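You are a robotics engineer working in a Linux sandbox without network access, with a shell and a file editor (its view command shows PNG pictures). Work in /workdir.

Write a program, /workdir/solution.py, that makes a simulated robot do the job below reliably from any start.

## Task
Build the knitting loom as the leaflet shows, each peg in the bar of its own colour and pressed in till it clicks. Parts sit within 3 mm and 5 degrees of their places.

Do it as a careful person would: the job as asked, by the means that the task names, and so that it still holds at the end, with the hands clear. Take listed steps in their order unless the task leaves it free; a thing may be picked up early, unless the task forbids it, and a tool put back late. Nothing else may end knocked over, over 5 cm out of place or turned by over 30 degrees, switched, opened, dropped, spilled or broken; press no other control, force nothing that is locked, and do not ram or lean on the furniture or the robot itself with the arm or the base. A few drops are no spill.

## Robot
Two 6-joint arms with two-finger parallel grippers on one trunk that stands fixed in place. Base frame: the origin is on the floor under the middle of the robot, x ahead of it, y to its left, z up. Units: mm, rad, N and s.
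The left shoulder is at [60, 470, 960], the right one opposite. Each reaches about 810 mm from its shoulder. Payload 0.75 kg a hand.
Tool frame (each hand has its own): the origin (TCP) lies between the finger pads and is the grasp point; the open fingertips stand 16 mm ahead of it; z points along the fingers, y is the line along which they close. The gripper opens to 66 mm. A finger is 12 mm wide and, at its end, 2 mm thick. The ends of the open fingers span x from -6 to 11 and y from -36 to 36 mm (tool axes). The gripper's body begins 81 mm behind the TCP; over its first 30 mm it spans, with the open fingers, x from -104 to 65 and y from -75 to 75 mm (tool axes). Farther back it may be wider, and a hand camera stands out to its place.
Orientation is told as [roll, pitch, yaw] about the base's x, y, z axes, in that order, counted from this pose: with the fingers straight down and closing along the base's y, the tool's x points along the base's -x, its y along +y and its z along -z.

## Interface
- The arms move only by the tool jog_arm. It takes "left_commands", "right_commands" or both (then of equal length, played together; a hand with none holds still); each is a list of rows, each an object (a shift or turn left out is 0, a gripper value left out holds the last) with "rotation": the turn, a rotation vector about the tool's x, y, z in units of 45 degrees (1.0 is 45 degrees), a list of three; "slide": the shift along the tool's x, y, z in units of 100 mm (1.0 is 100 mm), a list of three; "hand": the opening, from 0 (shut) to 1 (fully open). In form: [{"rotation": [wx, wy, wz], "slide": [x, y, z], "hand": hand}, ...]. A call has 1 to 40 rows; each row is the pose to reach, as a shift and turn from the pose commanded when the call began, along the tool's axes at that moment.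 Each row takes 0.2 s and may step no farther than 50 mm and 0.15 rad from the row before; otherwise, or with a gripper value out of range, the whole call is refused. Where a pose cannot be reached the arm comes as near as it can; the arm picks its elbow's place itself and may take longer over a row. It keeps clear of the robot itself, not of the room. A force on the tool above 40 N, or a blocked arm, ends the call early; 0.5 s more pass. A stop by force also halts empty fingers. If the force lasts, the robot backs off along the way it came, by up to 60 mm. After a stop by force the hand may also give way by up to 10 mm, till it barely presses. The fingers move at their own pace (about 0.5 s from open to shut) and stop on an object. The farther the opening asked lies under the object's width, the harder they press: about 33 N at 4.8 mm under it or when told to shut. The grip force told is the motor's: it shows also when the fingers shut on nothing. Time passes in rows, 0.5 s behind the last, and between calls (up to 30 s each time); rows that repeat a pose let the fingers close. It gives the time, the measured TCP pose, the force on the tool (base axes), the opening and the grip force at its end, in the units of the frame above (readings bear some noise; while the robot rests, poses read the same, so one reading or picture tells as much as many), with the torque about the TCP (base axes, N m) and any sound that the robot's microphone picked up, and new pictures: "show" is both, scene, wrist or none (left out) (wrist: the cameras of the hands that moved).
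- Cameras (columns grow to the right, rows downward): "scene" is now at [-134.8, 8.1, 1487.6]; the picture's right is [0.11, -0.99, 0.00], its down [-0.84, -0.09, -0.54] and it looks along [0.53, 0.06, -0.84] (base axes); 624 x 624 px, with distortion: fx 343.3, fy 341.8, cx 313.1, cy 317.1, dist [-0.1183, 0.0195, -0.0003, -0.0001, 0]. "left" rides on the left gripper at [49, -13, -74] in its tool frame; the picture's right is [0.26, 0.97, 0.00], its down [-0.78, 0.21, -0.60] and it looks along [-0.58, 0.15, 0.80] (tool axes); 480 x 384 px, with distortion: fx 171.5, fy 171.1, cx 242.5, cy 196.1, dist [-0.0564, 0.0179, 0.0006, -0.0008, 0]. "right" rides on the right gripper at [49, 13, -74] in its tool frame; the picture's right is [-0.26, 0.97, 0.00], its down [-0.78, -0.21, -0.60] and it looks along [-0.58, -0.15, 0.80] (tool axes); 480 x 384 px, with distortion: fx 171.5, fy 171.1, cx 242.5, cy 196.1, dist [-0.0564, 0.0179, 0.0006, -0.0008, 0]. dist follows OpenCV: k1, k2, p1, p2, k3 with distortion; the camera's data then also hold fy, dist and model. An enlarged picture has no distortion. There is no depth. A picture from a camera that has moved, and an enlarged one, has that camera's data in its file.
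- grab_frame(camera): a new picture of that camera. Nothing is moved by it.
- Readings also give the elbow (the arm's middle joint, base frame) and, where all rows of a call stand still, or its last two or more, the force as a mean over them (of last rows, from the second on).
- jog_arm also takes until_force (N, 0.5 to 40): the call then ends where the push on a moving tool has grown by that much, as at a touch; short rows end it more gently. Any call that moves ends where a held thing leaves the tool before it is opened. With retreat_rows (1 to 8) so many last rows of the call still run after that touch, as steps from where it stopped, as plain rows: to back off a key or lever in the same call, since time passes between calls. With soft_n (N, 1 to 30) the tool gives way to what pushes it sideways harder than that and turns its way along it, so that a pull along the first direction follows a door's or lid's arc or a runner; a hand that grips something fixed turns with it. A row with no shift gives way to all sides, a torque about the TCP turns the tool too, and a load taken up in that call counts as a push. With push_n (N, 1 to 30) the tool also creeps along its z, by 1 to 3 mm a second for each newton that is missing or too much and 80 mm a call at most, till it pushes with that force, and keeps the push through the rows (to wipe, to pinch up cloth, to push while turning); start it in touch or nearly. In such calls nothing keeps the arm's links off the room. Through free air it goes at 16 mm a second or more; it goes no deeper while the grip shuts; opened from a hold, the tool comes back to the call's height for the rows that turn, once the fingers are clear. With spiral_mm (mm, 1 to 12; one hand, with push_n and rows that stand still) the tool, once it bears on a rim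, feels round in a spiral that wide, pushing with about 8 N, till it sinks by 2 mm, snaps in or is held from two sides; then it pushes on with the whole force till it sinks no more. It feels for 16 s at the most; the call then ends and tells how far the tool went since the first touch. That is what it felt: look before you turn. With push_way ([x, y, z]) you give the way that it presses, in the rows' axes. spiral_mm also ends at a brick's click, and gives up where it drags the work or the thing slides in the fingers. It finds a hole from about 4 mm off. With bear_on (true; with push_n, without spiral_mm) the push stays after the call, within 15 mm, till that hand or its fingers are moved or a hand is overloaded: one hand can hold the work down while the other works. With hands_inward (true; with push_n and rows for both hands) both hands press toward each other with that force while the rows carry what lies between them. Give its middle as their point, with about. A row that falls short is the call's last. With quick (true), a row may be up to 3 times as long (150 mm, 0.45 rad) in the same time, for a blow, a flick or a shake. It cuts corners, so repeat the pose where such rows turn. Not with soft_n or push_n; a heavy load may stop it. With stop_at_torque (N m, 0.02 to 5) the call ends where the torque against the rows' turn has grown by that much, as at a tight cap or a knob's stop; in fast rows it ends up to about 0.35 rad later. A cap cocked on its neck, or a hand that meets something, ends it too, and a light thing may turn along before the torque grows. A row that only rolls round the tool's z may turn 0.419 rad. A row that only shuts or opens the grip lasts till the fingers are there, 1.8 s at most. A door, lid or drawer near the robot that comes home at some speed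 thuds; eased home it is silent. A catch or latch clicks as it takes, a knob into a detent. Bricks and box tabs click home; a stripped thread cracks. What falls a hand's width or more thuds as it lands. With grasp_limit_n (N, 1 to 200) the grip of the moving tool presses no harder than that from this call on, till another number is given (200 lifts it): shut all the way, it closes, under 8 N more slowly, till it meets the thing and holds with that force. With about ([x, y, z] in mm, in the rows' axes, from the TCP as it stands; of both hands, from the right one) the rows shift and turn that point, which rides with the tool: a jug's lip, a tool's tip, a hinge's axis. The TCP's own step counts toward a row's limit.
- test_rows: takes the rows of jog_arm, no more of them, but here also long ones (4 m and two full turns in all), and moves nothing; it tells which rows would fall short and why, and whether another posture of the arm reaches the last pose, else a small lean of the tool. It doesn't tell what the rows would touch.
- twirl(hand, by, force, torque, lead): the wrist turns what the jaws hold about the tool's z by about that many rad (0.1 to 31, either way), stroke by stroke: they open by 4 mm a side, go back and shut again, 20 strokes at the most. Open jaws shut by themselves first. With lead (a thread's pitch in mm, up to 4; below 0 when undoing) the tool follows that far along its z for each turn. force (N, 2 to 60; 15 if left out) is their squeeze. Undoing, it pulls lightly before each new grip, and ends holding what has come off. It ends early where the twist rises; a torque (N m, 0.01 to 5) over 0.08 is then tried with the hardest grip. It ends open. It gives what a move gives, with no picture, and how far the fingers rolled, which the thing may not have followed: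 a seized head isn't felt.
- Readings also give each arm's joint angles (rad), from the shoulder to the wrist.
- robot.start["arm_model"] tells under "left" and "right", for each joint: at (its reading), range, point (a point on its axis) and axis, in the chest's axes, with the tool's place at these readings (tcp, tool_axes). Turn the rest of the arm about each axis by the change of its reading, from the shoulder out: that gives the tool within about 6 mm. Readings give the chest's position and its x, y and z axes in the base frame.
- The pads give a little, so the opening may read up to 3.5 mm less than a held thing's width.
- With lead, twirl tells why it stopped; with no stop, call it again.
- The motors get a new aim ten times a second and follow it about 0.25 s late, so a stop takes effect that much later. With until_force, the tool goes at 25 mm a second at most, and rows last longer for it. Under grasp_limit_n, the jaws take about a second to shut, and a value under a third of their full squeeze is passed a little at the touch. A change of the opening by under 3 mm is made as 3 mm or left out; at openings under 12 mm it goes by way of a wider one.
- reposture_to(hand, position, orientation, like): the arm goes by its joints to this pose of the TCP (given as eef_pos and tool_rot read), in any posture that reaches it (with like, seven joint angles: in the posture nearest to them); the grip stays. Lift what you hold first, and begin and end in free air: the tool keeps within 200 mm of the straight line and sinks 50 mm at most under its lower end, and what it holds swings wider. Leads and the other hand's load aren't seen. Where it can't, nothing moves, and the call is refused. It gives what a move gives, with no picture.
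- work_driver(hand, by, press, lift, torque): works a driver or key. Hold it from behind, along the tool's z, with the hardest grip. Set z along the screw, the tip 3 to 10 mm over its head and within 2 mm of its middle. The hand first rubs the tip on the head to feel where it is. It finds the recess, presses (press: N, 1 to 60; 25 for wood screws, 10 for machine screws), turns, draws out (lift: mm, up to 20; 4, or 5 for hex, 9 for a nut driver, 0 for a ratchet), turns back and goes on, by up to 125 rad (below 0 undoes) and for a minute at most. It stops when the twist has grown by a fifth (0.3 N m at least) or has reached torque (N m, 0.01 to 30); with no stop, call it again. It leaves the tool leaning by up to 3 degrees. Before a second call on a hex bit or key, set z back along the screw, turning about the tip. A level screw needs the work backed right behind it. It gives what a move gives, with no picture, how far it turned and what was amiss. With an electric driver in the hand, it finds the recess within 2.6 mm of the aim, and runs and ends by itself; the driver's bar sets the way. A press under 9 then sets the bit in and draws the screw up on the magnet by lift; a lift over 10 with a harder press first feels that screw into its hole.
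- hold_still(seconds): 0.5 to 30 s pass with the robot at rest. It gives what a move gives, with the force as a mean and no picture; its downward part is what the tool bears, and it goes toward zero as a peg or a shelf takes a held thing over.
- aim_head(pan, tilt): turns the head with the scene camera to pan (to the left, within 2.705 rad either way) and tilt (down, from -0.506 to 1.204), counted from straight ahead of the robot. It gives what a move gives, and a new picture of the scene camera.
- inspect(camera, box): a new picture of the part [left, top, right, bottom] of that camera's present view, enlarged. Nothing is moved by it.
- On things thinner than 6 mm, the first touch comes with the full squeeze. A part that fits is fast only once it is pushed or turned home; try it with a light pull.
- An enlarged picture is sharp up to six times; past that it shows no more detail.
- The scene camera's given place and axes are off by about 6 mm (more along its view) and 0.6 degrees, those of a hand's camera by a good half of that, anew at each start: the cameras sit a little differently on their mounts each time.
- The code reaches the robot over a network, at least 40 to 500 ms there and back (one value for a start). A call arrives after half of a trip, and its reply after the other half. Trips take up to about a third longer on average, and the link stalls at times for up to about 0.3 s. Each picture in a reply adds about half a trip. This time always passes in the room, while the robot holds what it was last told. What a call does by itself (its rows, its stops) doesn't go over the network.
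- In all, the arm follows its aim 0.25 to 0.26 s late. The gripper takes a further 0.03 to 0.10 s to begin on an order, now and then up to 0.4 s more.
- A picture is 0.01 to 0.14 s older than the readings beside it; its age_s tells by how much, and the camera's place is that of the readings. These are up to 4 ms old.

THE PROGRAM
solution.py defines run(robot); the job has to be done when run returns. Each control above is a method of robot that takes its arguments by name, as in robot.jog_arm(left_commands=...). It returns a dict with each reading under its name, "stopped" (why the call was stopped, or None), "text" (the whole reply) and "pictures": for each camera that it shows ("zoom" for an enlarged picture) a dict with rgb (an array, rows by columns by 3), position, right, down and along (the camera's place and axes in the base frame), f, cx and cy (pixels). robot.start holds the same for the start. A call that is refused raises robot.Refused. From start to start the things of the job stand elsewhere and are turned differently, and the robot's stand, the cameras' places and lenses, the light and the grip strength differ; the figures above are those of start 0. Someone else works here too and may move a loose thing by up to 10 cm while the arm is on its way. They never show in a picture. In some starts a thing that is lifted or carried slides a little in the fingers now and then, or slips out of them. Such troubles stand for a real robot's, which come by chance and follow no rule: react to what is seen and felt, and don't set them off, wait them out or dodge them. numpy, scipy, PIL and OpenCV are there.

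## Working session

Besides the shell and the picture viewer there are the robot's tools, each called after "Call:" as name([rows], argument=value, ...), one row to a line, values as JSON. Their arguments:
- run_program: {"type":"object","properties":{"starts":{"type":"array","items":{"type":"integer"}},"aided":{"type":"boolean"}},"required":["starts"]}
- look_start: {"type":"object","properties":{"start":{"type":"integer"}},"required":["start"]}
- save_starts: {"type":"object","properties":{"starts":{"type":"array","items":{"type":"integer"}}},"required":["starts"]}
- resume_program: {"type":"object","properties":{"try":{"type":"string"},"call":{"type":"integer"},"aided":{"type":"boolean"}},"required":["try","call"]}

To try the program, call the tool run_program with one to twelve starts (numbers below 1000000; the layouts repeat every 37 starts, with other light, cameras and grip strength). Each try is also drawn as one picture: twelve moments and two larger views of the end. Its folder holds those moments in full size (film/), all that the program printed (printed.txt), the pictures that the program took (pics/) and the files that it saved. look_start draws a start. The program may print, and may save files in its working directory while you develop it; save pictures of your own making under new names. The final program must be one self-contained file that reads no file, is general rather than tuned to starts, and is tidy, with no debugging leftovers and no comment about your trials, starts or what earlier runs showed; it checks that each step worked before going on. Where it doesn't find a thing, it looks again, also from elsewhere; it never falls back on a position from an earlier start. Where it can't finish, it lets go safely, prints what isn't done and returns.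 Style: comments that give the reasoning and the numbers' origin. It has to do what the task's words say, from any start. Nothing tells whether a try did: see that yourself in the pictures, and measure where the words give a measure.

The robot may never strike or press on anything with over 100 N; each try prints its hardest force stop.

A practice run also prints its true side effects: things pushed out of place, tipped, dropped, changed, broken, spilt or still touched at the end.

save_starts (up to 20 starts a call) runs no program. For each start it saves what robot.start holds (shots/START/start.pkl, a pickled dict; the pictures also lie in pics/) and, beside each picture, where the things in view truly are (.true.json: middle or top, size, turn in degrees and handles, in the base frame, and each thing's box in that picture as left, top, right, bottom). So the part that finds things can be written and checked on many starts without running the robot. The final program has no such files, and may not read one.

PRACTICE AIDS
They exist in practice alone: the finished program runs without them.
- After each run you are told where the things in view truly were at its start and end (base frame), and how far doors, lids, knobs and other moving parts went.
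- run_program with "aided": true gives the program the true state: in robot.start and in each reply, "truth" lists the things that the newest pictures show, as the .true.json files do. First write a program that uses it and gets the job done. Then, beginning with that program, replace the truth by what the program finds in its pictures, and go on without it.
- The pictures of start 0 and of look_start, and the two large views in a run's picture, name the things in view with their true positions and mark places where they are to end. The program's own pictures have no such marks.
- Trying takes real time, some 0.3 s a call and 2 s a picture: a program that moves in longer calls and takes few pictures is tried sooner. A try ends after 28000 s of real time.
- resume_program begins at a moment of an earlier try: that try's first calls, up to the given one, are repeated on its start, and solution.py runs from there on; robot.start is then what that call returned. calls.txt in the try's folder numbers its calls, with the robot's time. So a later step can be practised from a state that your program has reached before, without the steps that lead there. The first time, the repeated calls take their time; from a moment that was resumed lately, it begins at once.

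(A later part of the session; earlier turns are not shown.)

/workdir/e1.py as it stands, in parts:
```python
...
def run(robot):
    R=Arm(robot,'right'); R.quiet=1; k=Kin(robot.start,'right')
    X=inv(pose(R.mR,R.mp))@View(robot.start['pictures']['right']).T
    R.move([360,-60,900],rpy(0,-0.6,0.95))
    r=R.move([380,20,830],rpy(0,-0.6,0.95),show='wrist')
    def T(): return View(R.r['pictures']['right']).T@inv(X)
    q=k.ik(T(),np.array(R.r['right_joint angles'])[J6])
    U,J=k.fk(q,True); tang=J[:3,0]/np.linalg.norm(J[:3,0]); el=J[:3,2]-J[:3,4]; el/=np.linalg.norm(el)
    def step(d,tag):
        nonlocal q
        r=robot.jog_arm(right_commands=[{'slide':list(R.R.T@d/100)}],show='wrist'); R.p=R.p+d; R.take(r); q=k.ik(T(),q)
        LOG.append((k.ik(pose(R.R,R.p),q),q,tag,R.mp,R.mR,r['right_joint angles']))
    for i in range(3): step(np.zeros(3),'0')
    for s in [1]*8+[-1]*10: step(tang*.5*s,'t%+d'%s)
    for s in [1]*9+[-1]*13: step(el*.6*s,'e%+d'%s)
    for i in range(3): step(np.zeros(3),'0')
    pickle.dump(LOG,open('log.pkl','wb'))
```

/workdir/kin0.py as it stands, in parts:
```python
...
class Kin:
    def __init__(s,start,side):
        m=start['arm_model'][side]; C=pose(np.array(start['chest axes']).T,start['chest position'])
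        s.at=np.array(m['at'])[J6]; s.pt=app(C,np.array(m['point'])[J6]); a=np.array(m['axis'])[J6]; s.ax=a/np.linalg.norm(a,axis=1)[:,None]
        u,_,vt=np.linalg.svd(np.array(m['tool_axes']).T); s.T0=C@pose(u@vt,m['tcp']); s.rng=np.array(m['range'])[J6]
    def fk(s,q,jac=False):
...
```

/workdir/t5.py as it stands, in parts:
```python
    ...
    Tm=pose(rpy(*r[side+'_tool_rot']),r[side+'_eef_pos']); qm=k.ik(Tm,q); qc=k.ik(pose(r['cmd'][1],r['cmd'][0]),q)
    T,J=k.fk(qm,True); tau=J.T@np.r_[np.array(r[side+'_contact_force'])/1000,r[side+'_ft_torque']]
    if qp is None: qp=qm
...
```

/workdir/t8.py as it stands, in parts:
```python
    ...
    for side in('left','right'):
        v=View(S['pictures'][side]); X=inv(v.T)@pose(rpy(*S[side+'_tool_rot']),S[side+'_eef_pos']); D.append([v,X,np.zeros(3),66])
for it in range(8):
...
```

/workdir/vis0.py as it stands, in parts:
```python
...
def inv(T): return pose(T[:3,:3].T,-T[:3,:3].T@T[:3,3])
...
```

```bash
mkdir -p /workdir/src && cd /workdir
cat > build.sh <<'E'
# usage: build.sh [dev files...]  -> solution.py
cd /workdir; cat src/[a-z]_*.py "$@" > solution.py; cat src/[a-z]_*.py > prog.py
E
cat > src/a_geom.py <<'E'
"""Builds the knitting loom: four notched bars joined to a square, then twelve pegs.

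The arms are soft and their readings are off by millimetres and degrees, so nothing is
done blind: the outlines of the known shapes are fitted to the hand camera's pictures,
which gives the held part and its goal in one frame, and the hand is corrected until
they agree. Lengths are in mm, angles in rad, poses are 4 x 4 matrices.
"""
import cv2
import numpy as np

# ---------------------------------------------------------------- geometry

TABLE = 740.0                       # height of the table top
UP = np.array([0.0, 0.0, 1.0])
FINGERS_DOWN = np.diag([-1.0, 1.0, -1.0])   # the tool's axes at roll = pitch = yaw = 0


def turn(vector):
    """Rotation matrix of a rotation vector."""
    return cv2.Rodrigues(np.asarray(vector, float))[0]


def turn_vector(R):
    """Rotation vector of a rotation matrix (exact for the smallest turns too)."""
    sine = np.array([R[2, 1] - R[1, 2], R[0, 2] - R[2, 0], R[1, 0] - R[0, 1]]) / 2
    size, cosine = np.linalg.norm(sine), (np.trace(R[:3, :3]) - 1) / 2
    if cosine < -0.9:
        return cv2.Rodrigues(np.ascontiguousarray(R[:3, :3]))[0].ravel()
    return sine * np.arctan2(size, cosine) / max(size, 1e-12)


def pose(R=np.eye(3), p=(0, 0, 0)):
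    T = np.eye(4)
    T[:3, :3], T[:3, 3] = R, p
    return T


def shift(*p):
    return pose(p=np.ravel(p))


def flat(x, y, yaw):
    """Pose of a thing that lies on the table."""
    return pose(turn(UP * yaw), (x, y, TABLE))


def inverse(T):
    return pose(T[:3, :3].T, -T[:3, :3].T @ T[:3, 3])


def apply(T, points):
    return np.asarray(points, float) @ T[:3, :3].T + T[:3, 3]


def nudged(T, change):
    """T shifted by change[:3] and turned about its own origin by change[3:] (base axes)."""
    return pose(turn(change[3:]) @ T[:3, :3], T[:3, 3] + change[:3])


def difference(A, B):
    """The change that nudges B onto A."""
    return np.r_[A[:3, 3] - B[:3, 3], turn_vector(A[:3, :3] @ B[:3, :3].T)]


def unit(v):
    return v / np.maximum(np.linalg.norm(v, axis=-1, keepdims=True), 1e-12)


def dot(a, b):
    return (a * b).sum(-1)


def heading(v):
    return np.arctan2(v[1], v[0])


def wrap(angle, period=2 * np.pi):
    return (angle + period / 2) % period - period / 2


def from_axes(axes, position):
    """Pose from three axes that were rounded, squared up again."""
    u, _, vt = np.linalg.svd(np.array(axes, float).T)
    return pose(u @ vt, position)


def tool_turn(yaw, tilt):
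    """Fingers pointing down, then swung out towards yaw by tilt; the camera hangs low."""
    return turn(UP * yaw) @ turn([0, -tilt, 0]) @ FINGERS_DOWN


E
cat > src/b_shapes.py <<'E'
# ---------------------------------------------------------------- shapes
# Sizes were measured in enlarged hand-camera pictures. Each shape tells which lines of
# sight it blocks, and lists points of its outline as seen from an eye: rows of
# [point, tangent, outward direction, is the rim of a hole].

TEAL, PINK, YELLOW, PURPLE, WOOD, DARK = range(1, 7)
NAMES = {TEAL: "teal", PINK: "pink", YELLOW: "yellow", PURPLE: "purple"}
BAR_LENGTH, BAR_WIDTH, BAR_HEIGHT = 132.0, 20.0, 18.0
HOLES = (-45.0, -15.0, 15.0, 45.0)  # along a bar; the outer two lie in the notches
SPAN = 90.0                         # between the notches, and so between parallel bars
RACK_LENGTH, RACK_WIDTH, RACK_HEIGHT = 214.0, 68.0, 20.0
SLOTS = [(36.0 * (i - 2.5), y) for y in (19.0, -19.0) for i in range(6)]
PIN, PEG_LENGTH = 14.0, 47.4        # a peg's origin is the tip of its pin


def passes_through(normals, limits, eye, points):
    """Which lines from the eye to the points cross the solid normals @ p <= limits."""
    rate, room = (points - eye) @ normals.T, limits - normals @ eye
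    at = room / np.where(abs(rate) < 1e-9, 1e-9, rate)
    enter = np.where(rate <= -1e-9, at, 0).max(1)
    leave = np.where(rate > -1e-9, at, 1).min(1)
    return np.maximum(enter, 0) < np.minimum(leave, 1)


class Prism:
    """A side profile (x, z), drawn out across y, with holes from above."""

    def __init__(self, colour, profile, width, blocks, holes=(), spacing=1.5):
        self.colour, half = colour, width / 2
        self.blocks = [(np.array([x0, -half, z0]), np.array([x1, half, z1]))
                       for x0, x1, z0, z1 in blocks]
        corners = np.array([(x, 0, z) for x, z in profile], float)
        following = np.roll(corners, -1, 0)
        self.centre = (corners.min(0) + corners.max(0)) / 2
        self.radius = np.hypot(np.linalg.norm(corners - self.centre, axis=1).max(), half)
        across = np.array([0.0, 1.0, 0.0])
        normals = np.cross(across, unit(following - corners))
        normals *= np.sign(dot(normals, np.cross(across, following - corners)).sum()
                           * np.cross(following, corners)[:, 1].sum())
        creases = []                # start, end and the normals of the two faces
        for i, (a, b) in enumerate(zip(corners, following)):
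            creases += [(a + s * half * across, b + s * half * across, normals[i], s * across)
                        for s in (-1, 1)]
            if dot(normals[i - 1], b - a) < 0:
                creases.append((a - half * across, a + half * across, normals[i - 1], normals[i]))
        rows = []
        for a, b, first, second in creases:
            count = int(max(1, np.linalg.norm(b - a) // spacing))
            rows += [np.r_[a + (b - a) * (j + 0.5) / count, unit(b - a), first, second]
                     for j in range(count)]
        self.creases = np.array(rows)
        ring = [np.array([np.cos(a), np.sin(a), 0]) for a in np.arange(20) * np.pi / 10]
        self.rims = np.array([np.r_[hole + 4.15 * u, np.cross(UP, u), -u, 1]
                              for hole in holes for u in ring]).reshape(-1, 10)

    def blocks_sight(self, eye, points):
        faces = np.r_[np.eye(3), -np.eye(3)]
        return np.any([passes_through(faces, np.r_[high, -low] - 0.15, eye, points)
                       for low, high in self.blocks], 0)

    def outline(self, eye):
        point, tangent, first, second = np.split(self.creases, 4, 1)
        edge = (dot(eye - point, first) > 0) != (dot(eye - point, second) > 0)
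        return np.r_[np.c_[point, tangent, first + second, 0 * point[:, 0]][edge], self.rims]

    def distance(self, points):
        return np.min([np.linalg.norm(points - np.clip(points, low, high), axis=-1)
                       for low, high in self.blocks], 0)


def bar_shape(colour):
    """Teal and pink lie with their notches up, yellow and purple with them down."""
    end, top, floor, half, chamfer = BAR_LENGTH / 2, BAR_HEIGHT, BAR_HEIGHT / 2, 10.5, 1.0
    profile = [(-end, 0), (end, 0), (end, top)]
    for x in (SPAN / 2, -SPAN / 2):
        profile += [(x + half + chamfer, top), (x + half, top - chamfer), (x + half, floor),
                    (x - half, floor), (x - half, top - chamfer), (x - half - chamfer, top)]
    profile.append((-end, top))
    inner, outer = SPAN / 2 - half - chamfer / 2, SPAN / 2 + half + chamfer / 2
    blocks = [(-end, end, 0, floor), (-end, -outer, 0, top), (-inner, inner, 0, top),
              (outer, end, 0, top)]
    holes = [np.array([x, 0, top]) for x in HOLES]
    if colour in (YELLOW, PURPLE):
        profile = [(x, top - z) for x, z in profile]
        blocks = [(x0, x1, top - z1, top - z0) for x0, x1, z0, z1 in blocks]
    else:
        holes[0][2] = holes[3][2] = floor
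    return Prism(colour, profile, BAR_WIDTH, blocks, holes)


def rack_shape():
    end, top = RACK_LENGTH / 2, RACK_HEIGHT
    return Prism(WOOD, [(-end, 0), (end, 0), (end, top), (-end, top)], RACK_WIDTH,
                 [(-end, end, 0, top)], spacing=3.0)


class PegShape:
    """Pin, collar, shaft and head, as (height, radius) turned about z."""
    PROFILE = np.array([(0, 3.2), (1, 3.9), (PIN, 3.9), (PIN, 6), (16.4, 6), (17.5, 4.9),
                        (40, 4.9), (42.2, 6.5), (45, 6.5), (PEG_LENGTH, 4)])
    centre, radius = UP * PEG_LENGTH / 2, PEG_LENGTH / 2 + 1

    def __init__(self, colour):
        self.colour = colour
        cones = np.c_[self.PROFILE[:-1], self.PROFILE[1:]]
        self.cones = cones[cones[:, 2] > cones[:, 0]]

    def blocks_sight(self, eye, points):
        z0, r0, z1, r1 = self.cones.T
        ray, slope = points - eye, (r1 - r0) / (z1 - z0)
        rise = np.where(abs(ray[:, 2:]) < 1e-9, 1e-9, ray[:, 2:])
        ends = (z0 + 0.02 - eye[2]) / rise, (z1 - 0.02 - eye[2]) / rise
        low, high = np.maximum(np.minimum(*ends), 0), np.minimum(np.maximum(*ends), 1)
        # Along a ray, distance from the axis squared less radius squared is a parabola.
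        start, growth = r0 - 0.1 + slope * (eye[2] - z0), slope * rise
        a = dot(ray[:, :2], ray[:, :2])[:, None] - growth ** 2
        b = (ray[:, :2] @ eye[:2])[:, None] - start * growth
        c = eye[:2] @ eye[:2] - start ** 2
        vertex = np.clip(-b / np.where(abs(a) < 1e-9, 1e-9, a), low, high)
        least = np.min([a * t * t + 2 * b * t + c for t in (low, high, vertex)], 0)
        return ((low < high) & (least < 0)).any(1)

    def outline(self, eye):
        angles = np.arange(36) * np.pi / 18
        out = np.c_[np.cos(angles), np.sin(angles), 0 * angles]
        steps = unit(np.diff(np.r_[[(0, 0)], self.PROFILE, [(PEG_LENGTH, 0)]], axis=0))
        normals = out * steps[:, :1, None] - UP * steps[:, 1:, None]
        point = out * self.PROFILE[:, 1:, None] + UP * self.PROFILE[:, :1, None]
        edge = (dot(eye - point, normals[:-1]) > 0) != (dot(eye - point, normals[1:]) > 0)
        rows = [np.concatenate([point, np.broadcast_to(np.cross(UP, out), point.shape),
                                normals[:-1] + normals[1:]], 2)[edge]]
        for z0, r0, z1, r1 in self.cones:
            grazing = (r0 + (r1 - r0) / (z1 - z0) * (eye[2] - z0)) / max(np.hypot(*eye[:2]), 1e-6)
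            if abs(grazing) < 1:
                count = int(np.ceil((z1 - z0) / 0.8))
                t = (np.arange(count)[:, None] + 0.5) / count
                for angle in heading(eye) + np.arccos(grazing) * np.array([-1, 1]):
                    u = np.array([np.cos(angle), np.sin(angle), 0])
                    line = u * (r1 - r0) + UP * (z1 - z0)
                    rows.append(np.c_[u * r0 + UP * z0 + line * t, 0 * t + unit(line), 0 * t + u])
        rows = np.vstack(rows)
        return np.c_[rows, np.zeros(len(rows))]

    def distance(self, points):
        z = np.clip(points[..., 2], 0, PEG_LENGTH)
        radius = np.where(z > 38, 6.5, np.where(z > PIN, 5.5, 4.0))
        outside = np.maximum(np.hypot(points[..., 0], points[..., 1]) - radius, 0)
        return np.hypot(outside, points[..., 2] - z)


class FingerShape:
    """The two wedge-shaped fingers in the tool's frame, at a given opening."""
    colour, centre, radius = DARK, np.zeros(3), 100.0
    TIP, BACK, FRONT, THICK = 16.0, -1.8, 7.6, 3.4      # the tip's z, its x from-to, its y
    BACK_SLOPE, FRONT_SLOPE, INNER_SLOPE, OUTER_SLOPE = 0.37, 0.21, 0.11, 0.41

    def __init__(self, opening):
        self.half = opening / 2

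    def section(self, s):
        """x from-to and outer y of a finger, s behind its tip."""
        return (self.BACK - self.BACK_SLOPE * s, self.FRONT + self.FRONT_SLOPE * s,
                self.half + self.THICK + self.OUTER_SLOPE * s)

    def blocks_sight(self, eye, points):
        faces = np.array([(0, 0, 1), (0, -1, 0), (-1, 0, self.BACK_SLOPE),
                          (1, 0, self.FRONT_SLOPE), (0, 1, self.OUTER_SLOPE)])
        back, front, outer = self.section(self.TIP)
        limits = np.array([self.TIP, -self.half, -back, front, outer]) - 0.2
        return np.any([passes_through(faces * (1, s, 1), limits, eye, points) for s in (-1, 1)], 0)

    def outline(self, eye):
        (back, front, outer), (back2, front2, outer2) = self.section(0), self.section(20)
        inner, z = self.half, self.TIP
        lines = np.array([
            [(back, inner, z), (front, inner, z), (0, -1, 1)],
            [(back, inner, z), (back2, inner + 20 * self.INNER_SLOPE, z - 20), (0, -1, 0)],
            [(front, outer, z), (front2, outer2, z - 20), (1, 0, 1)]])
        return np.array([np.r_[a + (b - a) * t, unit(b - a), out, 0]
                         for a, b, out in np.r_[lines, lines * (1, -1, 1)]
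                         for t in np.linspace(0.12, 0.88, 12)])


class Part:
    """A shape at a pose. After a fit, seen counts the points of its outline that should
    show, and support is the share of them that was found."""

    def __init__(self, shape, T):
        self.shape, self.colour, self.T = shape, shape and shape.colour, T
        self.seen, self.support = 0, 0.0


E
cat > src/c_vision.py <<'E'
# ---------------------------------------------------------------- vision

def classify(rgb):
    """A colour label for each pixel; the table's greyish green stays 0."""
    hsv = cv2.cvtColor(cv2.GaussianBlur(rgb, (0, 0), 0.6).astype(np.float32) / 255,
                       cv2.COLOR_RGB2HSV)
    hue, saturation, value = cv2.split(hsv)
    chroma = saturation * value
    labels = np.zeros(hue.shape, np.uint8)
    labels[(value < 0.3) & (chroma < 0.13)] = DARK
    for label, low, high, least_saturation, least_chroma in (
            (WOOD, 15, 39, 0.3, 0.13), (TEAL, 155, 205, 0.4, 0.1), (PINK, 312, 363, 0.25, 0.17),
            (YELLOW, 39, 66, 0.5, 0.2), (PURPLE, 245, 305, 0.4, 0.1)):
        labels[((hue - low) % 360 < high - low) & (saturation > least_saturation)
               & (chroma > least_chroma)] = label
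    return labels


class View:
    """One picture with its lens; T is the camera's pose, as reported until it is set."""

    def __init__(self, picture):
        self.image, self.labels = picture["rgb"].astype(np.float32), classify(picture["rgb"])
        self.size = np.array(self.labels.shape[::-1])
        self.focal = np.array([picture["f"], picture.get("fy", picture["f"])])
        self.middle = np.array([picture["cx"], picture["cy"]])
        self.distortion = picture.get("dist", np.zeros(5))
        self.T = from_axes([picture["right"], picture["down"], picture["along"]],
                           picture["position"])

    def project(self, points):
        """Pixels of points in the base frame; what is behind the camera lands outside."""
        local = apply(inverse(self.T), points)
        x, y = (local[..., i] / np.maximum(local[..., 2], 1e-3) for i in (0, 1))
        k1, k2, p1, p2 = self.distortion[:4]
        r2 = np.minimum(x * x + y * y, 4.0)
        k = 1 + k1 * r2 + k2 * r2 * r2
        bent = np.stack([x * k + 2 * p1 * x * y + p2 * (r2 + 2 * x * x),
                         y * k + 2 * p2 * x * y + p1 * (r2 + 2 * y * y)], -1)
        return np.where(local[..., 2:] > 20, bent * self.focal + self.middle, -1e3)

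    def labels_at(self, pixels):
        """Outside the picture counts as DARK: hidden, like what is behind the robot."""
        return cv2.remap(self.labels, np.clip(pixels, -1e3, 1e4).astype(np.float32), None,
                         cv2.INTER_NEAREST, borderValue=DARK)


def hidden_by(part, eye, points):
    centre, rays = apply(part.T, part.shape.centre) - eye, unit(points - eye)
    near = centre @ centre - (rays @ centre) ** 2 < part.shape.radius ** 2
    hidden = np.zeros(len(points), bool)
    if near.any():
        back = inverse(part.T)
        hidden[near] = part.shape.blocks_sight(apply(back, eye), apply(back, points[near]))
    return hidden


def find_edges(view, parts, screens, reach):
    """Seeks each visible point of the parts' outlines up to reach pixels across the outline.

    Gives the part's index, the point in its frame, the pixel found, the normal in the
    picture and whether an edge was found. Screens only hide things."""
    eye, rows = view.T[:3, 3], []
    for i, part in enumerate(parts):
        edge = part.shape.outline(apply(inverse(part.T), eye))
        R = part.T[:3, :3]
        rows.append(np.c_[edge[:, :3], apply(part.T, edge[:, :3]), edge[:, 3:6] @ R.T,
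                          edge[:, 6:9] @ R.T, edge[:, 9], np.full((len(edge), 2), (i, part.colour))])
    rows = np.vstack(rows)
    pixel = view.project(rows[:, 3:6])
    rows = rows[((pixel > 3) & (pixel < view.size - 4)).all(1) & ((rows[:, 12] == 0) | (reach <= 4))]
    local, point, tangent, out = np.split(rows[:, :12], 4, 1)
    rim, index, colour = rows[:, 12] > 0, rows[:, 13].astype(int), rows[:, 14]
    side = unit(np.cross(point - eye, tangent))
    side *= np.sign(dot(side, out))[:, None]
    # An outline does not show against a thing of the same colour just behind it.
    beside = point + side * np.linalg.norm(point - eye, axis=1)[:, None] * 1.5 / view.focal[0]
    keep = np.ones(len(rows), bool)
    for other in list(parts) + list(screens):
        keep[keep] = ~hidden_by(other, eye, point[keep])
        alike = keep & ~rim & (colour == other.colour)
        keep[alike] = ~hidden_by(other, eye, eye + 3 * (beside[alike] - eye))
    local, point, tangent, side, rim, index, colour = (
        a[keep] for a in (local, point, tangent, side, rim, index, colour))
    pixel = view.project(point)
    if not keep.any():
        return index, local, pixel, pixel, rim
    normal = unit(view.project(point + 0.1 * tangent) - pixel)[:, ::-1] * (1, -1)
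    normal *= np.sign(dot(normal, view.project(point + 0.1 * side) - pixel))[:, None]

    # Half-pixel samples across the outline, with 5 pixels to spare at both ends.
    offsets = np.arange(-reach - 5, reach + 5.1, 0.5)
    grid = (pixel[:, None] + offsets[:, None] * normal[:, None]).astype(np.float32)
    shades = cv2.remap(view.image, grid, None, cv2.INTER_CUBIC, borderMode=cv2.BORDER_REPLICATE)
    labels, offsets = view.labels_at(grid), offsets[10:-10]
    change = shades[:, 11:-9] - shades[:, 9:-11]
    light = change.mean(2)
    # Shadows change the light and not the hue, so hue weighs more; a hole is only darker.
    strength = np.where(rim[:, None], 1.7 * np.maximum(-light, 0),
                        np.sqrt(((change - light[..., None]) ** 2).sum(2) + 0.3 * light ** 2))
    own, dark = labels == colour[:, None], labels == DARK
    inside = own[:, 7:-13] | own[:, 4:-16] | own[:, :-20]
    outside = rim[:, None] | (~own[:, 14:-6] & ~(dark[:, 14:-6] & dark[:, 16:-4]))
    peak = np.zeros_like(inside)
    peak[:, 1:-1] = (strength[:, 1:-1] >= strength[:, :-2]) & (strength[:, 1:-1] > strength[:, 2:])
    score = (inside & outside & peak & (strength > 10)) * strength / (1 + (1.5 * offsets / reach) ** 2)
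    row, best = np.arange(len(score)), np.clip(score.argmax(1), 1, len(offsets) - 2)
    before, at, after = (strength[row, best + k] for k in (-1, 0, 1))
    offset = offsets[best] + 0.25 * (before - after) / np.minimum(before - 2 * at + after, -1e-6)
    found = score[row, best] > 0
    keep = found | ~dark[:, len(offsets) // 2 + 10]     # else the robot stands before it
    return tuple(a[keep] for a in (index, local, pixel + offset[:, None] * normal, normal, found))


class Freedom:
    """Lets parts move together in a fit: along and about the axes of a frame that rides
    with the first of them, each with the spread that is to be expected (0: not at all)."""

    def __init__(self, members, spread, frame=None):
        self.members, self.spread, self.moved = members, np.array(spread, float), np.zeros(6)
        self.anchor = np.eye(4) if frame is None else inverse(members[0].T) @ frame

    def slopes(self, points, gradients):
        frame = self.members[0].T @ self.anchor
        R, arms = frame[:3, :3], points - frame[:3, 3]
        return np.c_[gradients @ R, np.cross(arms, gradients) @ R] * self.spread

    def move(self, step):
        self.moved += step
        frame, step = self.members[0].T @ self.anchor, step * self.spread
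        change = frame @ pose(turn(step[3:]), step[:3]) @ inverse(frame)
        for member in self.members:
            member.T = change @ member.T


def fit(view, parts, freedoms, reaches, screens=()):
    """Moves the parts till their outlines lie on the picture's edges, from coarse to fine."""
    for reach in reaches:
        index, local, pixel, normal, found = find_edges(view, parts, screens, reach)
        member = [np.array([part in freedom.members for part in parts])[index, None]
                  for freedom in freedoms]
        for softening in (2.0, 1.4, 1.0, None):
            T = np.array([part.T for part in parts])[index]
            points = np.einsum("nij,nj->ni", T[:, :3, :3], local) + T[:, :3, 3]
            shown = view.project(points)
            miss = dot(shown - pixel, normal)
            if softening is None:
                break
            gradients = np.stack([dot(view.project(points + 0.01 * axis) - shown, normal) * 100
                                  for axis in np.eye(3)], 1)
            J = np.hstack([f.slopes(points, gradients) * m for f, m in zip(freedoms, member)])
            # Far misses are other edges and count little. Neighbouring points err alike,
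            # so each is trusted a third as much as its scatter alone would say.
            scatter = max(0.25, reach / 6) * softening
            weight = found / (1 + (miss / scatter) ** 2) / (3 * scatter) ** 2
            step = -np.linalg.solve(J.T @ (J * weight[:, None]) + np.eye(J.shape[1]),
                                    J.T @ (weight * miss) + np.concatenate([f.moved for f in freedoms]))
            for freedom, piece in zip(freedoms, step.reshape(-1, 6)):
                freedom.move(piece)
    for i, part in enumerate(parts):
        part.seen = int((index == i).sum())
        part.support = ((index == i) & found & (abs(miss) < 1.0)).sum() / max(part.seen, 1)


def best_rectangles(view, colours, height, length, width, centre, radius, count=3):
    """Likeliest places (x, y, yaw) of a rectangle of these colours, with other colours
    around it, in the picture as laid onto a level plane. What is hidden counts nothing."""
    cell = 2.0
    steps = np.arange(-(radius + length / 2) // cell, (radius + length / 2) // cell + 1) * cell
    x, y = np.meshgrid(steps + centre[0], steps + centre[1])
    labels = view.labels_at(view.project(np.dstack([x, y, 0 * x + height])))
    own = np.isin(labels, colours).astype(np.float32)
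    other = (labels != DARK) - own
    span = np.arange(-(length / 2 + 30) // cell, (length / 2 + 30) // cell + 1) * cell
    u, v = np.meshgrid(span - span.mean(), span - span.mean())
    yaws, scores = np.arange(60) * np.pi / 60, []
    for yaw in yaws:
        beyond = np.maximum(abs(u * np.cos(yaw) + v * np.sin(yaw)) - length / 2,
                            abs(v * np.cos(yaw) - u * np.sin(yaw)) - width / 2)
        core = (beyond < 0) / (beyond < 0).sum()
        ring = (beyond > 8) & (beyond < 22)     # the gap allows for side faces and error
        scores.append(cv2.filter2D(own, -1, core - ring / ring.sum())
                      - 0.5 * cv2.filter2D(other, -1, core))
    best, way = np.max(scores, 0), np.argmax(scores, 0)
    best[np.hypot(x - centre[0], y - centre[1]) > radius] = -1
    places = []
    while len(places) < count and best.max() > 0.15:
        at = np.unravel_index(best.argmax(), best.shape)
        places.append((x[at], y[at], yaws[way[at]]))
        best[np.hypot(x - x[at], y - y[at]) < 25] = -1
    return places


E
sh build.sh; cat > dbg.py <<'E'
import json,glob,os,pickle,time
np.set_printoptions(suppress=True,precision=2,linewidth=170)
def overlay(view,parts,screens=(),sc=1.5,text=''):
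    im=cv2.resize(view.image.astype(np.uint8)[:,:,::-1],None,fx=sc,fy=sc,interpolation=cv2.INTER_CUBIC).copy()
    index,local,pixel,normal,found=find_edges(view,parts,screens,2)
    if len(index):
        T=np.array([p.T for p in parts])[index]; uv=view.project(np.einsum('nij,nj->ni',T[:,:3,:3],local)+T[:,:3,3]); r=dot(uv-pixel,normal)
        for p,e,f in zip(uv,r,found):
            x,y=np.round((p+.5)*sc-.5).astype(int); im[y:y+1+(sc>1.2),x:x+1+(sc>1.2)]=(255,0,0) if f and abs(e)<1 else (0,0,255)
    cv2.putText(im,text,(3,14),0,.45,(0,0,0),3); cv2.putText(im,text,(3,14),0,.45,(255,255,255),1)
    return im
def loadpic(f):
    d=json.load(open(f[:-4]+'.json')); d['rgb']=cv2.imread(f)[:,:,::-1].copy(); return d
E
ls runs/008_start1 runs/008_start1/pics; cat runs/008_start1/pics/00*scene.json | head -c 900; echo; ls runs/007_start0/pics | head -20; cat $(ls runs/007_start0/pics/*zoom*.json | head -1)
```

```text
runs/008_start1:
calls.txt
film
film.png
log.pkl
pics
printed.txt
solution.py

runs/008_start1/pics:
000_left.json
000_left.png
000_right.json
000_right.png
000_scene.json
000_scene.png
003_scene.json
003_scene.png
006_left.json
006_left.png
009_left.json
009_left.png
011_left.json
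011_left.png
017_right.json
017_right.png
019_right.json
019_right.png
023_right.json
023_right.png
025_right.json
025_right.png
027_right.json
027_right.png
029_right.json
029_right.png
032_right.json
032_right.png
034_right.json
034_right.png
036_right.json
036_right.png
038_right.json
038_right.png
041_right.json
041_right.png
043_right.json
043_right.png
045_right.json
045_right.png
047_right.json
047_right.png
050_right.json
050_right.png
052_right.json
052_right.png
054_right.json
054_right.png
056_right.json
056_right.png
059_right.json
059_right.png
061_right.json
061_right.png
063_right.json
063_right.png
065_right.json
065_right.png
068_right.json
068_right.png
070_right.json
070_right.png
072_right.json
072_right.png
074_right.json
074_right.png
077_right.json
077_right.png
079_right.json
079_right.png
082_right.json
082_right.png
{"position": [-139.8, 11.8, 1483.2], "right": [0.1735, -0.9848, 0.0], "down": [-0.862, -0.1519, -0.4836], "along": [0.4763, 0.0839, -0.8753], "f": 304.1, "cx": 313.1, "cy": 317.1, "fy": 302.7, "dist": [-0.1183, 0.0195, -0.0003, -0.0001, 0], "model": "radial", "age_s": 0.031}{"position": [-139.8, 11.8, 1483.2], "right": [0.1735, -0.9848, 0.0], "down": [-0.862, -0.1518, -0.4836], "along": [0.4763, 0.0839, -0.8753], "f": 304.1, "cx": 313.1, "cy": 317.1, "fy": 302.7, "dist": [-0.1183, 0.0195, -0.0003, -0.0001, 0], "model": "radial", "age_s": 0.04}
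000_left.json
000_left.png
000_right.json
000_right.png
000_scene.json
000_scene.png
002_left.json
002_left.png
005_left.json
005_left.png
006_zoom.json
006_zoom.png
008_left.json
008_left.png
009_zoom.json
009_zoom.png
012_left.json
012_left.png
013_zoom.json
013_zoom.png
{"position": [456.2, 168.4, 906.4], "right": [0.9665, 0.2565, -0.0035], "down": [0.2071, -0.7717, 0.6013], "along": [0.1515, -0.5819, -0.799], "f": 326.1, "cx": 244.0, "cy": 391.7, "age_s": 0.038}
```

```bash
cd /workdir && cat > src/d_hand.py <<'E'
# ---------------------------------------------------------------- one arm

FULL_OPENING = 66.0
JOINTS = [0, 1, 3, 4, 5, 6]         # the arm is told as seven joints; the third is fixed


class Arm:
    """The arm's kinematics, from the model that the robot gives."""

    def __init__(self, start, side):
        model = start["arm_model"][side]
        chest = from_axes(start["chest axes"], start["chest position"])
        self.zero, self.limits = np.array(model["at"])[JOINTS], np.array(model["range"])[JOINTS]
        self.points = apply(chest, np.array(model["point"])[JOINTS])
        self.axes = unit(np.array(model["axis"])[JOINTS]) @ chest[:3, :3].T
        self.tool = chest @ from_axes(model["tool_axes"], model["tcp"])
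        self.shoulder = self.points[1]

    def forward(self, angles):
        """The tool's pose and its Jacobian."""
        T, points, axes = np.eye(4), [], []
        for point, axis, angle in zip(self.points, self.axes, angles - self.zero):
            points.append(apply(T, point))
            axes.append(T[:3, :3] @ axis)
            R = turn(axis * angle)
            T = T @ pose(R, point - R @ point)
        T = T @ self.tool
        return T, np.c_[np.cross(axes, T[:3, 3] - points), axes].T

    def solve(self, T, angles):
        """Joint angles for a pose, near the given ones; None where it is out of reach."""
        scale = np.repeat([1.0, 200.0], 3)
        for _ in range(30):
            reached, J = self.forward(angles)
            miss, J = difference(T, reached) * scale, J * scale[:, None]
            if np.linalg.norm(miss) < 0.01:
                within = (angles > self.limits[:, 0]) & (angles < self.limits[:, 1])
                return angles if within.all() else None
            step = np.linalg.solve(J.T @ J + 0.5 * np.eye(6), J.T @ miss)
            angles = angles + step * min(1, 0.3 / abs(step).max())
        return None


class Hand:
    """Keeps three poses of the tool apart: the command, the reading and the true one."""

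    def __init__(self, robot, side):
        self.robot, self.side, self.arm = robot, side, Arm(robot.start, side)
        self.note(robot.start)
        self.command, self.order = self.reading.copy(), FULL_OPENING
        self.error = np.zeros(6)    # from the reading to the true pose, found in pictures
        self.lag = np.zeros(6)      # from the reading to the command, after coming down
        self.told_camera = inverse(self.reading) @ View(robot.start["pictures"][side]).T
        self.camera = self.told_camera.copy()
        self.held, self.grip = None, None       # a part, and its pose in the tool's frame

    @property
    def pose(self):
        return nudged(self.reading, self.error)

    def note(self, reply):
        roll, pitch, yaw = reply[self.side + "_tool_rot"]
        self.reading = pose(turn([0, 0, yaw]) @ turn([0, pitch, 0]) @ turn([roll, 0, 0])
                            @ FINGERS_DOWN, reply[self.side + "_eef_pos"])
        self.angles = np.array(reply[self.side + "_joint angles"])[JOINTS]
        self.force = np.array(reply[self.side + "_contact_force"])
        self.opening = reply[self.side + "_width"]

    def fingers(self):
        return Part(FingerShape(self.opening), self.pose)

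    def look(self, points=None):
        """A picture of the hand's camera; with points, enlarged to just hold them."""
        if points is None:
            reply, name = self.robot.grab_frame(camera=self.side), self.side
        else:
            wide = View(self.robot.start["pictures"][self.side])
            wide.T = self.pose @ self.camera
            box = box_around(wide, points)
            reply, name = self.robot.inspect(camera=self.side, box=box), "zoom"
        self.note(reply)
        view = View(reply["pictures"][name])
        self.reading = view.T @ inverse(self.told_camera)   # steadier than the pose told
        view.T = self.pose @ self.camera
        return view

    def find_fingers(self):
        """The camera sits some mm off its told place; the fingertips show by how much."""
        view, fingers = self.look(), self.fingers()
        fit(view, [fingers], [Freedom([fingers], [5, 5, 5, 0, 0, 0])], (16, 12, 8, 4, 3, 2))
        if fingers.support * fingers.seen < 45:     # of 72 points
            return False
        self.camera = inverse(fingers.T) @ view.T
        return True

    def send(self, commands, opening=None, speed=30.0, **options):
        """Plays straight lines through the commands, speed mm a row, and gives the reply."""
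        self.order = self.order if opening is None else opening
        poses, last = [], self.command
        for command in commands:
            change = difference(command, last)
            count = int(max(np.linalg.norm(change[:3]) / speed, np.linalg.norm(change[3:]) / 0.12)) + 1
            poses += [nudged(last, change * (i + 1) / count) for i in range(count)]
            last = command
        for first in range(0, len(poses), 40):
            rows, back = [], inverse(self.command)
            for T in poses[first:first + 40]:
                rows.append({"slide": ((back @ T)[:3, 3] / 100).tolist(),
                             "rotation": (turn_vector(back @ T).round(7) / (np.pi / 4)).tolist(),
                             "hand": self.order / FULL_OPENING})
            reply = self.robot.jog_arm(**{self.side + "_commands": rows}, **options)
            self.note(reply)
            if reply["stopped"]:
                self.command = self.reading.copy()
                break
            self.command = T
        return reply

    def command_for(self, T):
        return nudged(nudged(T, -self.error), self.lag)

    def travel(self, *poses, **options):
        return self.send([self.command_for(T) for T in poses], **options)

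    def come_down_to(self, command):
        """Friction leaves each joint trailing its aim, the shoulder by up to 16 mm at the
        tool. Arriving always from 25 mm above and from the same side makes the lag repeat."""
        aside = 7 * unit(np.cross(UP, command[:3, 3] - self.arm.shoulder))
        return self.send([shift(25 * UP + aside) @ command, shift(14 * UP) @ command, command],
                         speed=10.0)

    def set_opening(self, opening, **options):
        return self.send([self.command] * 4, opening, **options)


def box_around(view, points, margin=8):
    """A box of the picture's own shape around these points, enlarging six times at most."""
    pixels = np.clip(view.project(np.array(points)), 0, view.size)
    low, high = pixels.min(0) - margin, pixels.max(0) + margin
    size = view.size * np.clip(((high - low) / view.size).max(), 1 / 6, 1)
    corner = np.clip((low + high - size) / 2, 0, view.size - size)
    return np.r_[corner, corner + size].round().astype(int).tolist()


E
cat > x1.py <<'E'
def observe(hand,view,parts,freedoms,reaches,spread,tag=''):
    world=Part(None,np.eye(4)); standing=[p for p in parts if p is not hand.held]
    fr=[Freedom([world]+standing,spread,shift(hand.pose[:3,3]))]+freedoms
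    if hand.held:
        hand.held.T=hand.pose@hand.grip; fr.append(Freedom([hand.held],[1,.5,1,.03,.05,.03],hand.pose))
    t=time.time(); fit(view,parts,fr,reaches,[hand.fingers()])
    N[0]+=1; cv2.imwrite(f'v{N[0]:03d}.jpg',overlay(view,parts,[hand.fingers()],1.5,f'{N[0]} {tag}'))
    if hand.held: hand.grip=inverse(hand.pose)@hand.held.T
    back=inverse(world.T)
    for p in parts: p.T=back@p.T
    hand.error=difference(back@hand.pose,hand.reading)
    L(N[0],tag,'err',hand.error*S6,'t%.2f'%(time.time()-t),' '.join('%d:%.2f'%(p.seen,p.support) for p in parts[:5]), ('held %d:%.2f'%(hand.held.seen,hand.held.support)) if hand.held else '')
N=[0]; S6=np.repeat([1,180/np.pi],3)
def L(*a): print(*a,file=open('log.txt','a'))
def survey(robot):
    H={s:Hand(robot,s) for s in('left','right')}
    for s,h in H.items():
        h.travel(pose(FINGERS_DOWN,(230,330 if s=='left' else -330,1130))); L(s,h.find_fingers(),h.camera[:3,3]-h.told_camera[:3,3])
    r=robot.aim_head(pan=.1,tilt=.9); v=View(r['pictures']['scene'])
    box=box_around(v,[(x,y,TABLE) for x in(230,720) for y in(-170,330)])
    v=View(robot.inspect(camera='scene',box=box)['pictures']['zoom']); bars={}
    for c in NAMES:
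        pl=best_rectangles(v,[c],750,BAR_LENGTH,BAR_WIDTH,(460,100),260); L(c,np.array(pl).tolist()); bars[c]=Part(bar_shape(c),flat(*pl[0]))
    pl=best_rectangles(v,[WOOD,*NAMES],760,RACK_LENGTH,RACK_WIDTH,(460,0),220); L(np.array(pl).tolist()); rack=Part(rack_shape(),flat(*pl[0]))
    pegs=[]
    for x,y in SLOTS:
        T=rack.T@shift(x,y,6); lab=v.labels_at(v.project(apply(T,[[(a,b,z) for a in(-4,0,4) for b in(-4,0,4) for z in(30,35,40,45)]]))); c=np.bincount(lab.ravel(),minlength=7)[1:5].argmax()+1
        pegs.append(Part(PegShape(c),T))
    parts=[*bars.values(),rack]+pegs; world=Part(None,np.eye(4))
    fit(v,parts,[Freedom([world]+parts,[0,0,6,.01,.01,0],shift(450,50,740))]+[Freedom([b],[8,8,0,0,0,.1]) for b in bars.values()]+[Freedom([rack]+pegs,[8,8,0,0,0,.1])],(10,6,4,3,2))
    cv2.imwrite('v000.jpg',overlay(v,parts))
    for p in parts: p.T=inverse(world.T)@p.T
    for p in parts[:5]: L(p.colour,p.T[:3,3],np.degrees(heading(p.T[:3,0])).round(1),p.seen,p.support)
    L([(p.colour,p.seen,round(p.support,2)) for p in pegs])
    return H,bars,rack,pegs,parts
def run(robot):
    H,bars,rack,pegs,parts=survey(robot); h=H['right']
    loose=lambda s=1:[Freedom([b],[s,s,0,0,0,.01*s]) for b in bars.values()]+[Freedom([rack]+[p for p in pegs if p is not h.held],[s,s,0,0,0,.01*s])]
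    peg=min((p for p in pegs if p.colour==PINK),key=lambda p:p.T[0,3]); tilt=.55
    def grasp():
        p=apply(peg.T,(0,0,42)); return pose(tool_turn(heading(p-h.arm.shoulder),tilt),p)@shift(-2,0,0)
    h.travel(shift(0,0,200)@grasp(),shift(0,0,80)@grasp(),opening=24)
    observe(h,h.look(),parts,loose(),(24,16,10,6,4,2),[10,10,8,.06,.06,.06],'high')
    def servo(goal,n,pts,tag):
        for i in range(n):
            h.come_down_to(h.command_for(goal()) if i<2 else shift(difference(goal(),h.pose)[:3])@h.command)
            if i==0: observe(h,h.look(),parts,loose(.5),(16,10,6,4,2),[4,4,4,.02,.02,.02],tag)
            observe(h,h.look(pts()),parts,loose(.3),(8,4,2),[1,1,1,.005,.005,.005],tag+' zoom')
            h.lag=difference(h.command,h.reading); L('   miss',difference(goal(),h.pose)*S6,'lag',h.lag*S6,'F',h.force)
    servo(lambda:shift(0,0,25)@grasp(),3,lambda:apply(peg.T,[(a,b,z) for a in(-35,35) for b in(-35,35) for z in(14,60)]),'above')
    h.send([shift(0,0,-25)@h.command],speed=8)
    pts=lambda:apply(peg.T,[(a,b,z) for a in(-25,25) for b in(-25,25) for z in(0,50)])
    observe(h,h.look(pts()),parts,loose(.3),(8,4,2),[1,1,1,.005,.005,.005],'at'); L('   miss',difference(grasp(),h.pose)*S6)
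    r=h.set_opening(0); L(r['text'])
    observe(h,h.look(pts()),parts,loose(.3)+[Freedom([peg],[.5,.5,.5,.03,.03,0])],(8,4,2),[1,1,1,.005,.005,.005],'shut'); L('   miss',difference(grasp(),h.pose)*S6)
    h.held,h.grip=peg,inverse(h.pose)@peg.T; L('grip',h.grip[:3,2:].T)
    for i in range(4):
        r=h.send([shift(0,0,12)@h.command],speed=6)
        observe(h,h.look(pts()),parts,loose(.3),(12,8,4,2),[1,1,1,.005,.005,.005],'lift'); L('   peg',peg.T[:3,2:].T.ravel(),'grip',h.grip[:3,2:].T.ravel(),h.force,h.opening,r['stopped'])
    h.send([shift(0,0,40)@h.command]); peg.T=h.pose@h.grip
    h.look(apply(peg.T,[(0,0,0),(0,0,20)]))
    hole=lambda:bars[PINK].T@shift(-15*np.sign(bars[PINK].T[0,0]),0,18)
    def goal(z):
        p=hole()[:3,3]+UP*z; R=tool_turn(heading(p-h.arm.shoulder),tilt); a=R@h.grip[:3,2]; R=turn(np.cross(a,UP))@R
        return pose(R,p-R@h.grip[:3,3])
    h.travel(goal(80),goal(40))
    observe(h,h.look(),parts,loose(),(24,16,10,6,4,2),[6,6,6,.03,.03,.03],'high')
    pts=lambda:apply(hole(),[(a,b,z) for a in(-25,25) for b in(-25,25) for z in(-10,40)])
    servo(lambda:goal(4),7,pts,'hole')
    for i in range(22):
        r=h.send([shift(0,0,-1.5)@h.command])
        observe(h,h.look(pts()),parts,loose(.3),(12,8,4,2),[1,1,1,.005,.005,.005],'down'); L('   tip',peg.T[:3,3]-hole()[:3,3],peg.T[:3,2],'grip',h.grip[:3,2:].T.ravel(),h.force,h.opening,r['stopped'],[k+str(r[k]) for k in r if 'sound' in k])
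        if r['stopped'] or 'click' in r['text']: L(r['text']); break
E
sh build.sh dbg.py x1.py; python -c "import solution"
```

```text
(no output)
```

Call:
run_program(starts=[0], aided=true)

```text
start 0: the program crashed; ended at 3 s after 2 calls; force stops 0; side effects: none; picture: runs/012_start0/film.png
truly, at the start (base frame, mm): loom bar middle [474.0, 150.0, 749.0], turned -15.0 degrees; loom bar middle [476.0, 72.0, 749.0], turned -2.0 degrees; loom bar middle [304.0, 123.0, 749.0], turned 87.0 degrees; loom bar middle [624.0, 114.0, 749.0], turned 85.0 degrees; loom peg middle [442.0, -87.0, 770.0], turned 92.0 degrees; loom peg middle [550.0, -83.0, 770.0], turned 92.0 degrees; loom peg middle [405.0, -50.0, 770.0], turned 92.0 degrees; loom peg middle [513.0, -47.0, 770.0], turned 92.0 degrees; loom peg middle [477.0, -48.0, 770.0], turned 92.0 degrees; loom peg middle [585.0, -44.0, 770.0], turned 92.0 degrees; loom peg middle [514.0, -85.0, 770.0], turned 92.0 degrees; loom peg middle [586.0, -82.0, 770.0], turned 92.0 degrees; loom peg middle [441.0, -49.0, 770.0], turned 92.0 degrees; loom peg middle [478.0, -86.0, 770.0], turned 92.0 degrees; loom peg middle [549.0, -46.0, 770.0], turned 92.0 degrees; loom peg middle [406.0, -88.0, 770.0], turned 92.0 degrees
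truly, at the end (base frame, mm): loom bar middle [474.0, 150.0, 749.0], turned -15.0 degrees; loom bar middle [476.0, 72.0, 749.0], turned -2.0 degrees; loom bar middle [304.0, 123.0, 749.0], turned 87.0 degrees; loom bar middle [624.0, 114.0, 749.0], turned 85.0 degrees; loom peg middle [442.0, -87.0, 770.0], turned 92.0 degrees; loom peg middle [550.0, -83.0, 770.0], turned 92.0 degrees; loom peg middle [405.0, -50.0, 770.0], turned 92.0 degrees; loom peg middle [513.0, -47.0, 770.0], turned 92.0 degrees; loom peg middle [477.0, -48.0, 770.0], turned 92.0 degrees; loom peg middle [585.0, -44.0, 770.0], turned 92.0 degrees; loom peg middle [514.0, -85.0, 770.0], turned 92.0 degrees; loom peg middle [586.0, -82.0, 770.0], turned 92.0 degrees; loom peg middle [441.0, -49.0, 770.0], turned 92.0 degrees; loom peg middle [478.0, -86.0, 770.0], turned 92.0 degrees; loom peg middle [549.0, -46.0, 770.0], turned 92.0 degrees; loom peg middle [406.0, -88.0, 770.0], turned 92.0 degrees
Traceback (most recent call last):
  File "solution.py", line 670, in run
    H,bars,rack,pegs,parts=survey(robot); h=H['right']
                           ~~~~~~^^^^^^^
  File "solution.py", line 651, in survey
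    h.travel(pose(FINGERS_DOWN,(230,330 if s=='left' else -330,1130))); L(s,h.find_fingers(),h.camera[:3,3]-h.told_camera[:3,3])
                                                                            ~~~~~~~~~~~~~~^^
  File "solution.py", line 565, in find_fingers
    view, fingers = self.look(), self.fingers()
                    ~~~~~~~~~^^
  File "solution.py", line 557, in look
    self.note(reply)
    ~~~~~~~~~^^^^^^^
  File "solution.py", line 538, in note
    roll, pitch, yaw = reply[self.side + "_tool_rot"]
                       ~~~~~^^^^^^^^^^^^^^^^^^^^^^^^^
KeyError: 'left_tool_rot'
```

```bash
cd /workdir && python - <<'E'
s=open('src/d_hand.py').read()
s=s.replace("""        self.note(reply)
        view = View(reply["pictures"][name])""","""        view = View(reply["pictures"][name])""")
open('src/d_hand.py','w').write(s)
E
sh build.sh dbg.py x1.py
cat > /tmp/q.py <<'E'
exec(open('solution.py').read())
class R:
    start=pickle.load(open('shots/1/start.pkl','rb'))
    def jog_arm(s,**k): return dict(s.start,stopped=None,text='')
    def grab_frame(s,camera): return s.start
    def aim_head(s,**k): return s.start
    def inspect(s,camera,box): return {'pictures':{'zoom':s.start['pictures'][camera]}}
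os.makedirs('/tmp/w',exist_ok=True); os.chdir('/tmp/w'); os.system('rm -f log.txt')
run(R())
E
python /tmp/q.py 2>&1 | tail -5; head -20 /tmp/w/log.txt
```

```text
  File "<string>", line 682, in run
  File "<string>", line 678, in servo
  File "<string>", line 604, in come_down_to
  File "<string>", line 577, in send
ValueError: cannot convert float NaN to integer
left True [ 0.31 -2.97 -2.84]
right True [-2.45  0.6   0.29]
1 [[426.0, 192.0, 0.47123889803846897], [404.0, 180.0, 0.47123889803846897], [448.0, 204.0, 0.47123889803846897]]
2 [[476.0, 76.0, 0.15707963267948966], [502.0, 80.0, 0.15707963267948966], [450.0, 72.0, 0.15707963267948966]]
3 [[308.0, 108.0, 1.7802358370342162], [304.0, 134.0, 1.7802358370342162], [316.0, 84.0, 1.832595714594046]]
4 [[584.0, 64.0, 1.5184364492350668], [586.0, 90.0, 1.5707963267948963], [584.0, 38.0, 1.5707963267948963]]
[[422.0, -44.0, 0.05235987755982988], [396.0, -46.0, 0.0], [432.0, -176.0, 0.0]]
1 [422.   189.73 740.  ] 26.8 316 0.9968354430379747
2 [472.07  75.96 740.  ] 9.0 315 0.9936507936507937
3 [307.96 107.77 740.  ] 101.9 322 0.906832298136646
4 [579.    62.52 740.  ] 85.9 326 0.8711656441717791
5 [427.42 -49.01 740.  ] 2.2 191 0.8481675392670157
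[(np.int64(2), 115, np.float64(0.68)), (np.int64(3), 115, np.float64(0.97)), (np.int64(1), 117, np.float64(0.5)), (np.int64(2), 112, np.float64(0.7)), (np.int64(2), 125, np.float64(0.59)), (np.int64(1), 120, np.float64(0.49)), (np.int64(2), 115, np.float64(0.5)), (np.int64(1), 117, np.float64(0.49)), (np.int64(3), 118, np.float64(0.78)), (np.int64(2), 120, np.float64(0.71)), (np.int64(1), 122, np.float64(0.53)), (np.int64(2), 122, np.float64(0.91))]
1 high err [-0.69 12.18  8.51 -0.91 -0.35 -0.84] t0.23 238:0.00 146:0.00 253:0.00 0:0.00 130:0.00 
2 above err [-0.69 12.18  8.51 -0.91 -0.35 -0.84] t0.06 0:0.00 0:0.00 0:0.00 0:0.00 0:0.00 
3 above zoom err [-0.69 12.18  8.51 -0.91 -0.35 -0.84] t0.02 0:0.00 0:0.00 0:0.00 0:0.00 0:0.00 
   miss [nan nan nan nan nan nan] lag [ 88.75 450.74 -79.    19.96 -28.12  64.62] F [-0.4  0.4 -0.2]
```

```bash
cd /workdir && python - <<'E'
s=open('src/a_geom.py').read()
s=s.replace("""    return pose(T[:3, :3].T, -T[:3, :3].T @ T[:3, 3])""","""    return np.linalg.inv(T)""")
open('src/a_geom.py','w').write(s)
E
sh build.sh dbg.py x1.py; python /tmp/q.py 2>&1 | tail -5; sed -n 8,14p /tmp/w/log.txt
```

```text
1 [422.   189.73 740.  ] 26.8 316 0.9968354430379747
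2 [472.07  75.96 740.  ] 9.0 315 0.9936507936507937
3 [307.96 107.77 740.  ] 101.9 322 0.906832298136646
4 [579.    62.52 740.  ] 85.9 326 0.8711656441717791
5 [427.42 -49.01 740.  ] 2.2 191 0.8481675392670157
[(np.int64(2), 115, np.float64(0.68)), (np.int64(3), 115, np.float64(0.97)), (np.int64(1), 117, np.float64(0.5)), (np.int64(2), 112, np.float64(0.7)), (np.int64(2), 125, np.float64(0.59)), (np.int64(1), 120, np.float64(0.49)), (np.int64(2), 115, np.float64(0.5)), (np.int64(1), 117, np.float64(0.49)), (np.int64(3), 118, np.float64(0.78)), (np.int64(2), 120, np.float64(0.71)), (np.int64(1), 122, np.float64(0.53)), (np.int64(2), 122, np.float64(0.91))]
1 high err [ 4.47 16.69  1.15 -0.96 -0.05 -0.39] t0.23 308:1.00 162:0.96 318:0.80 0:0.00 151:0.61 
```

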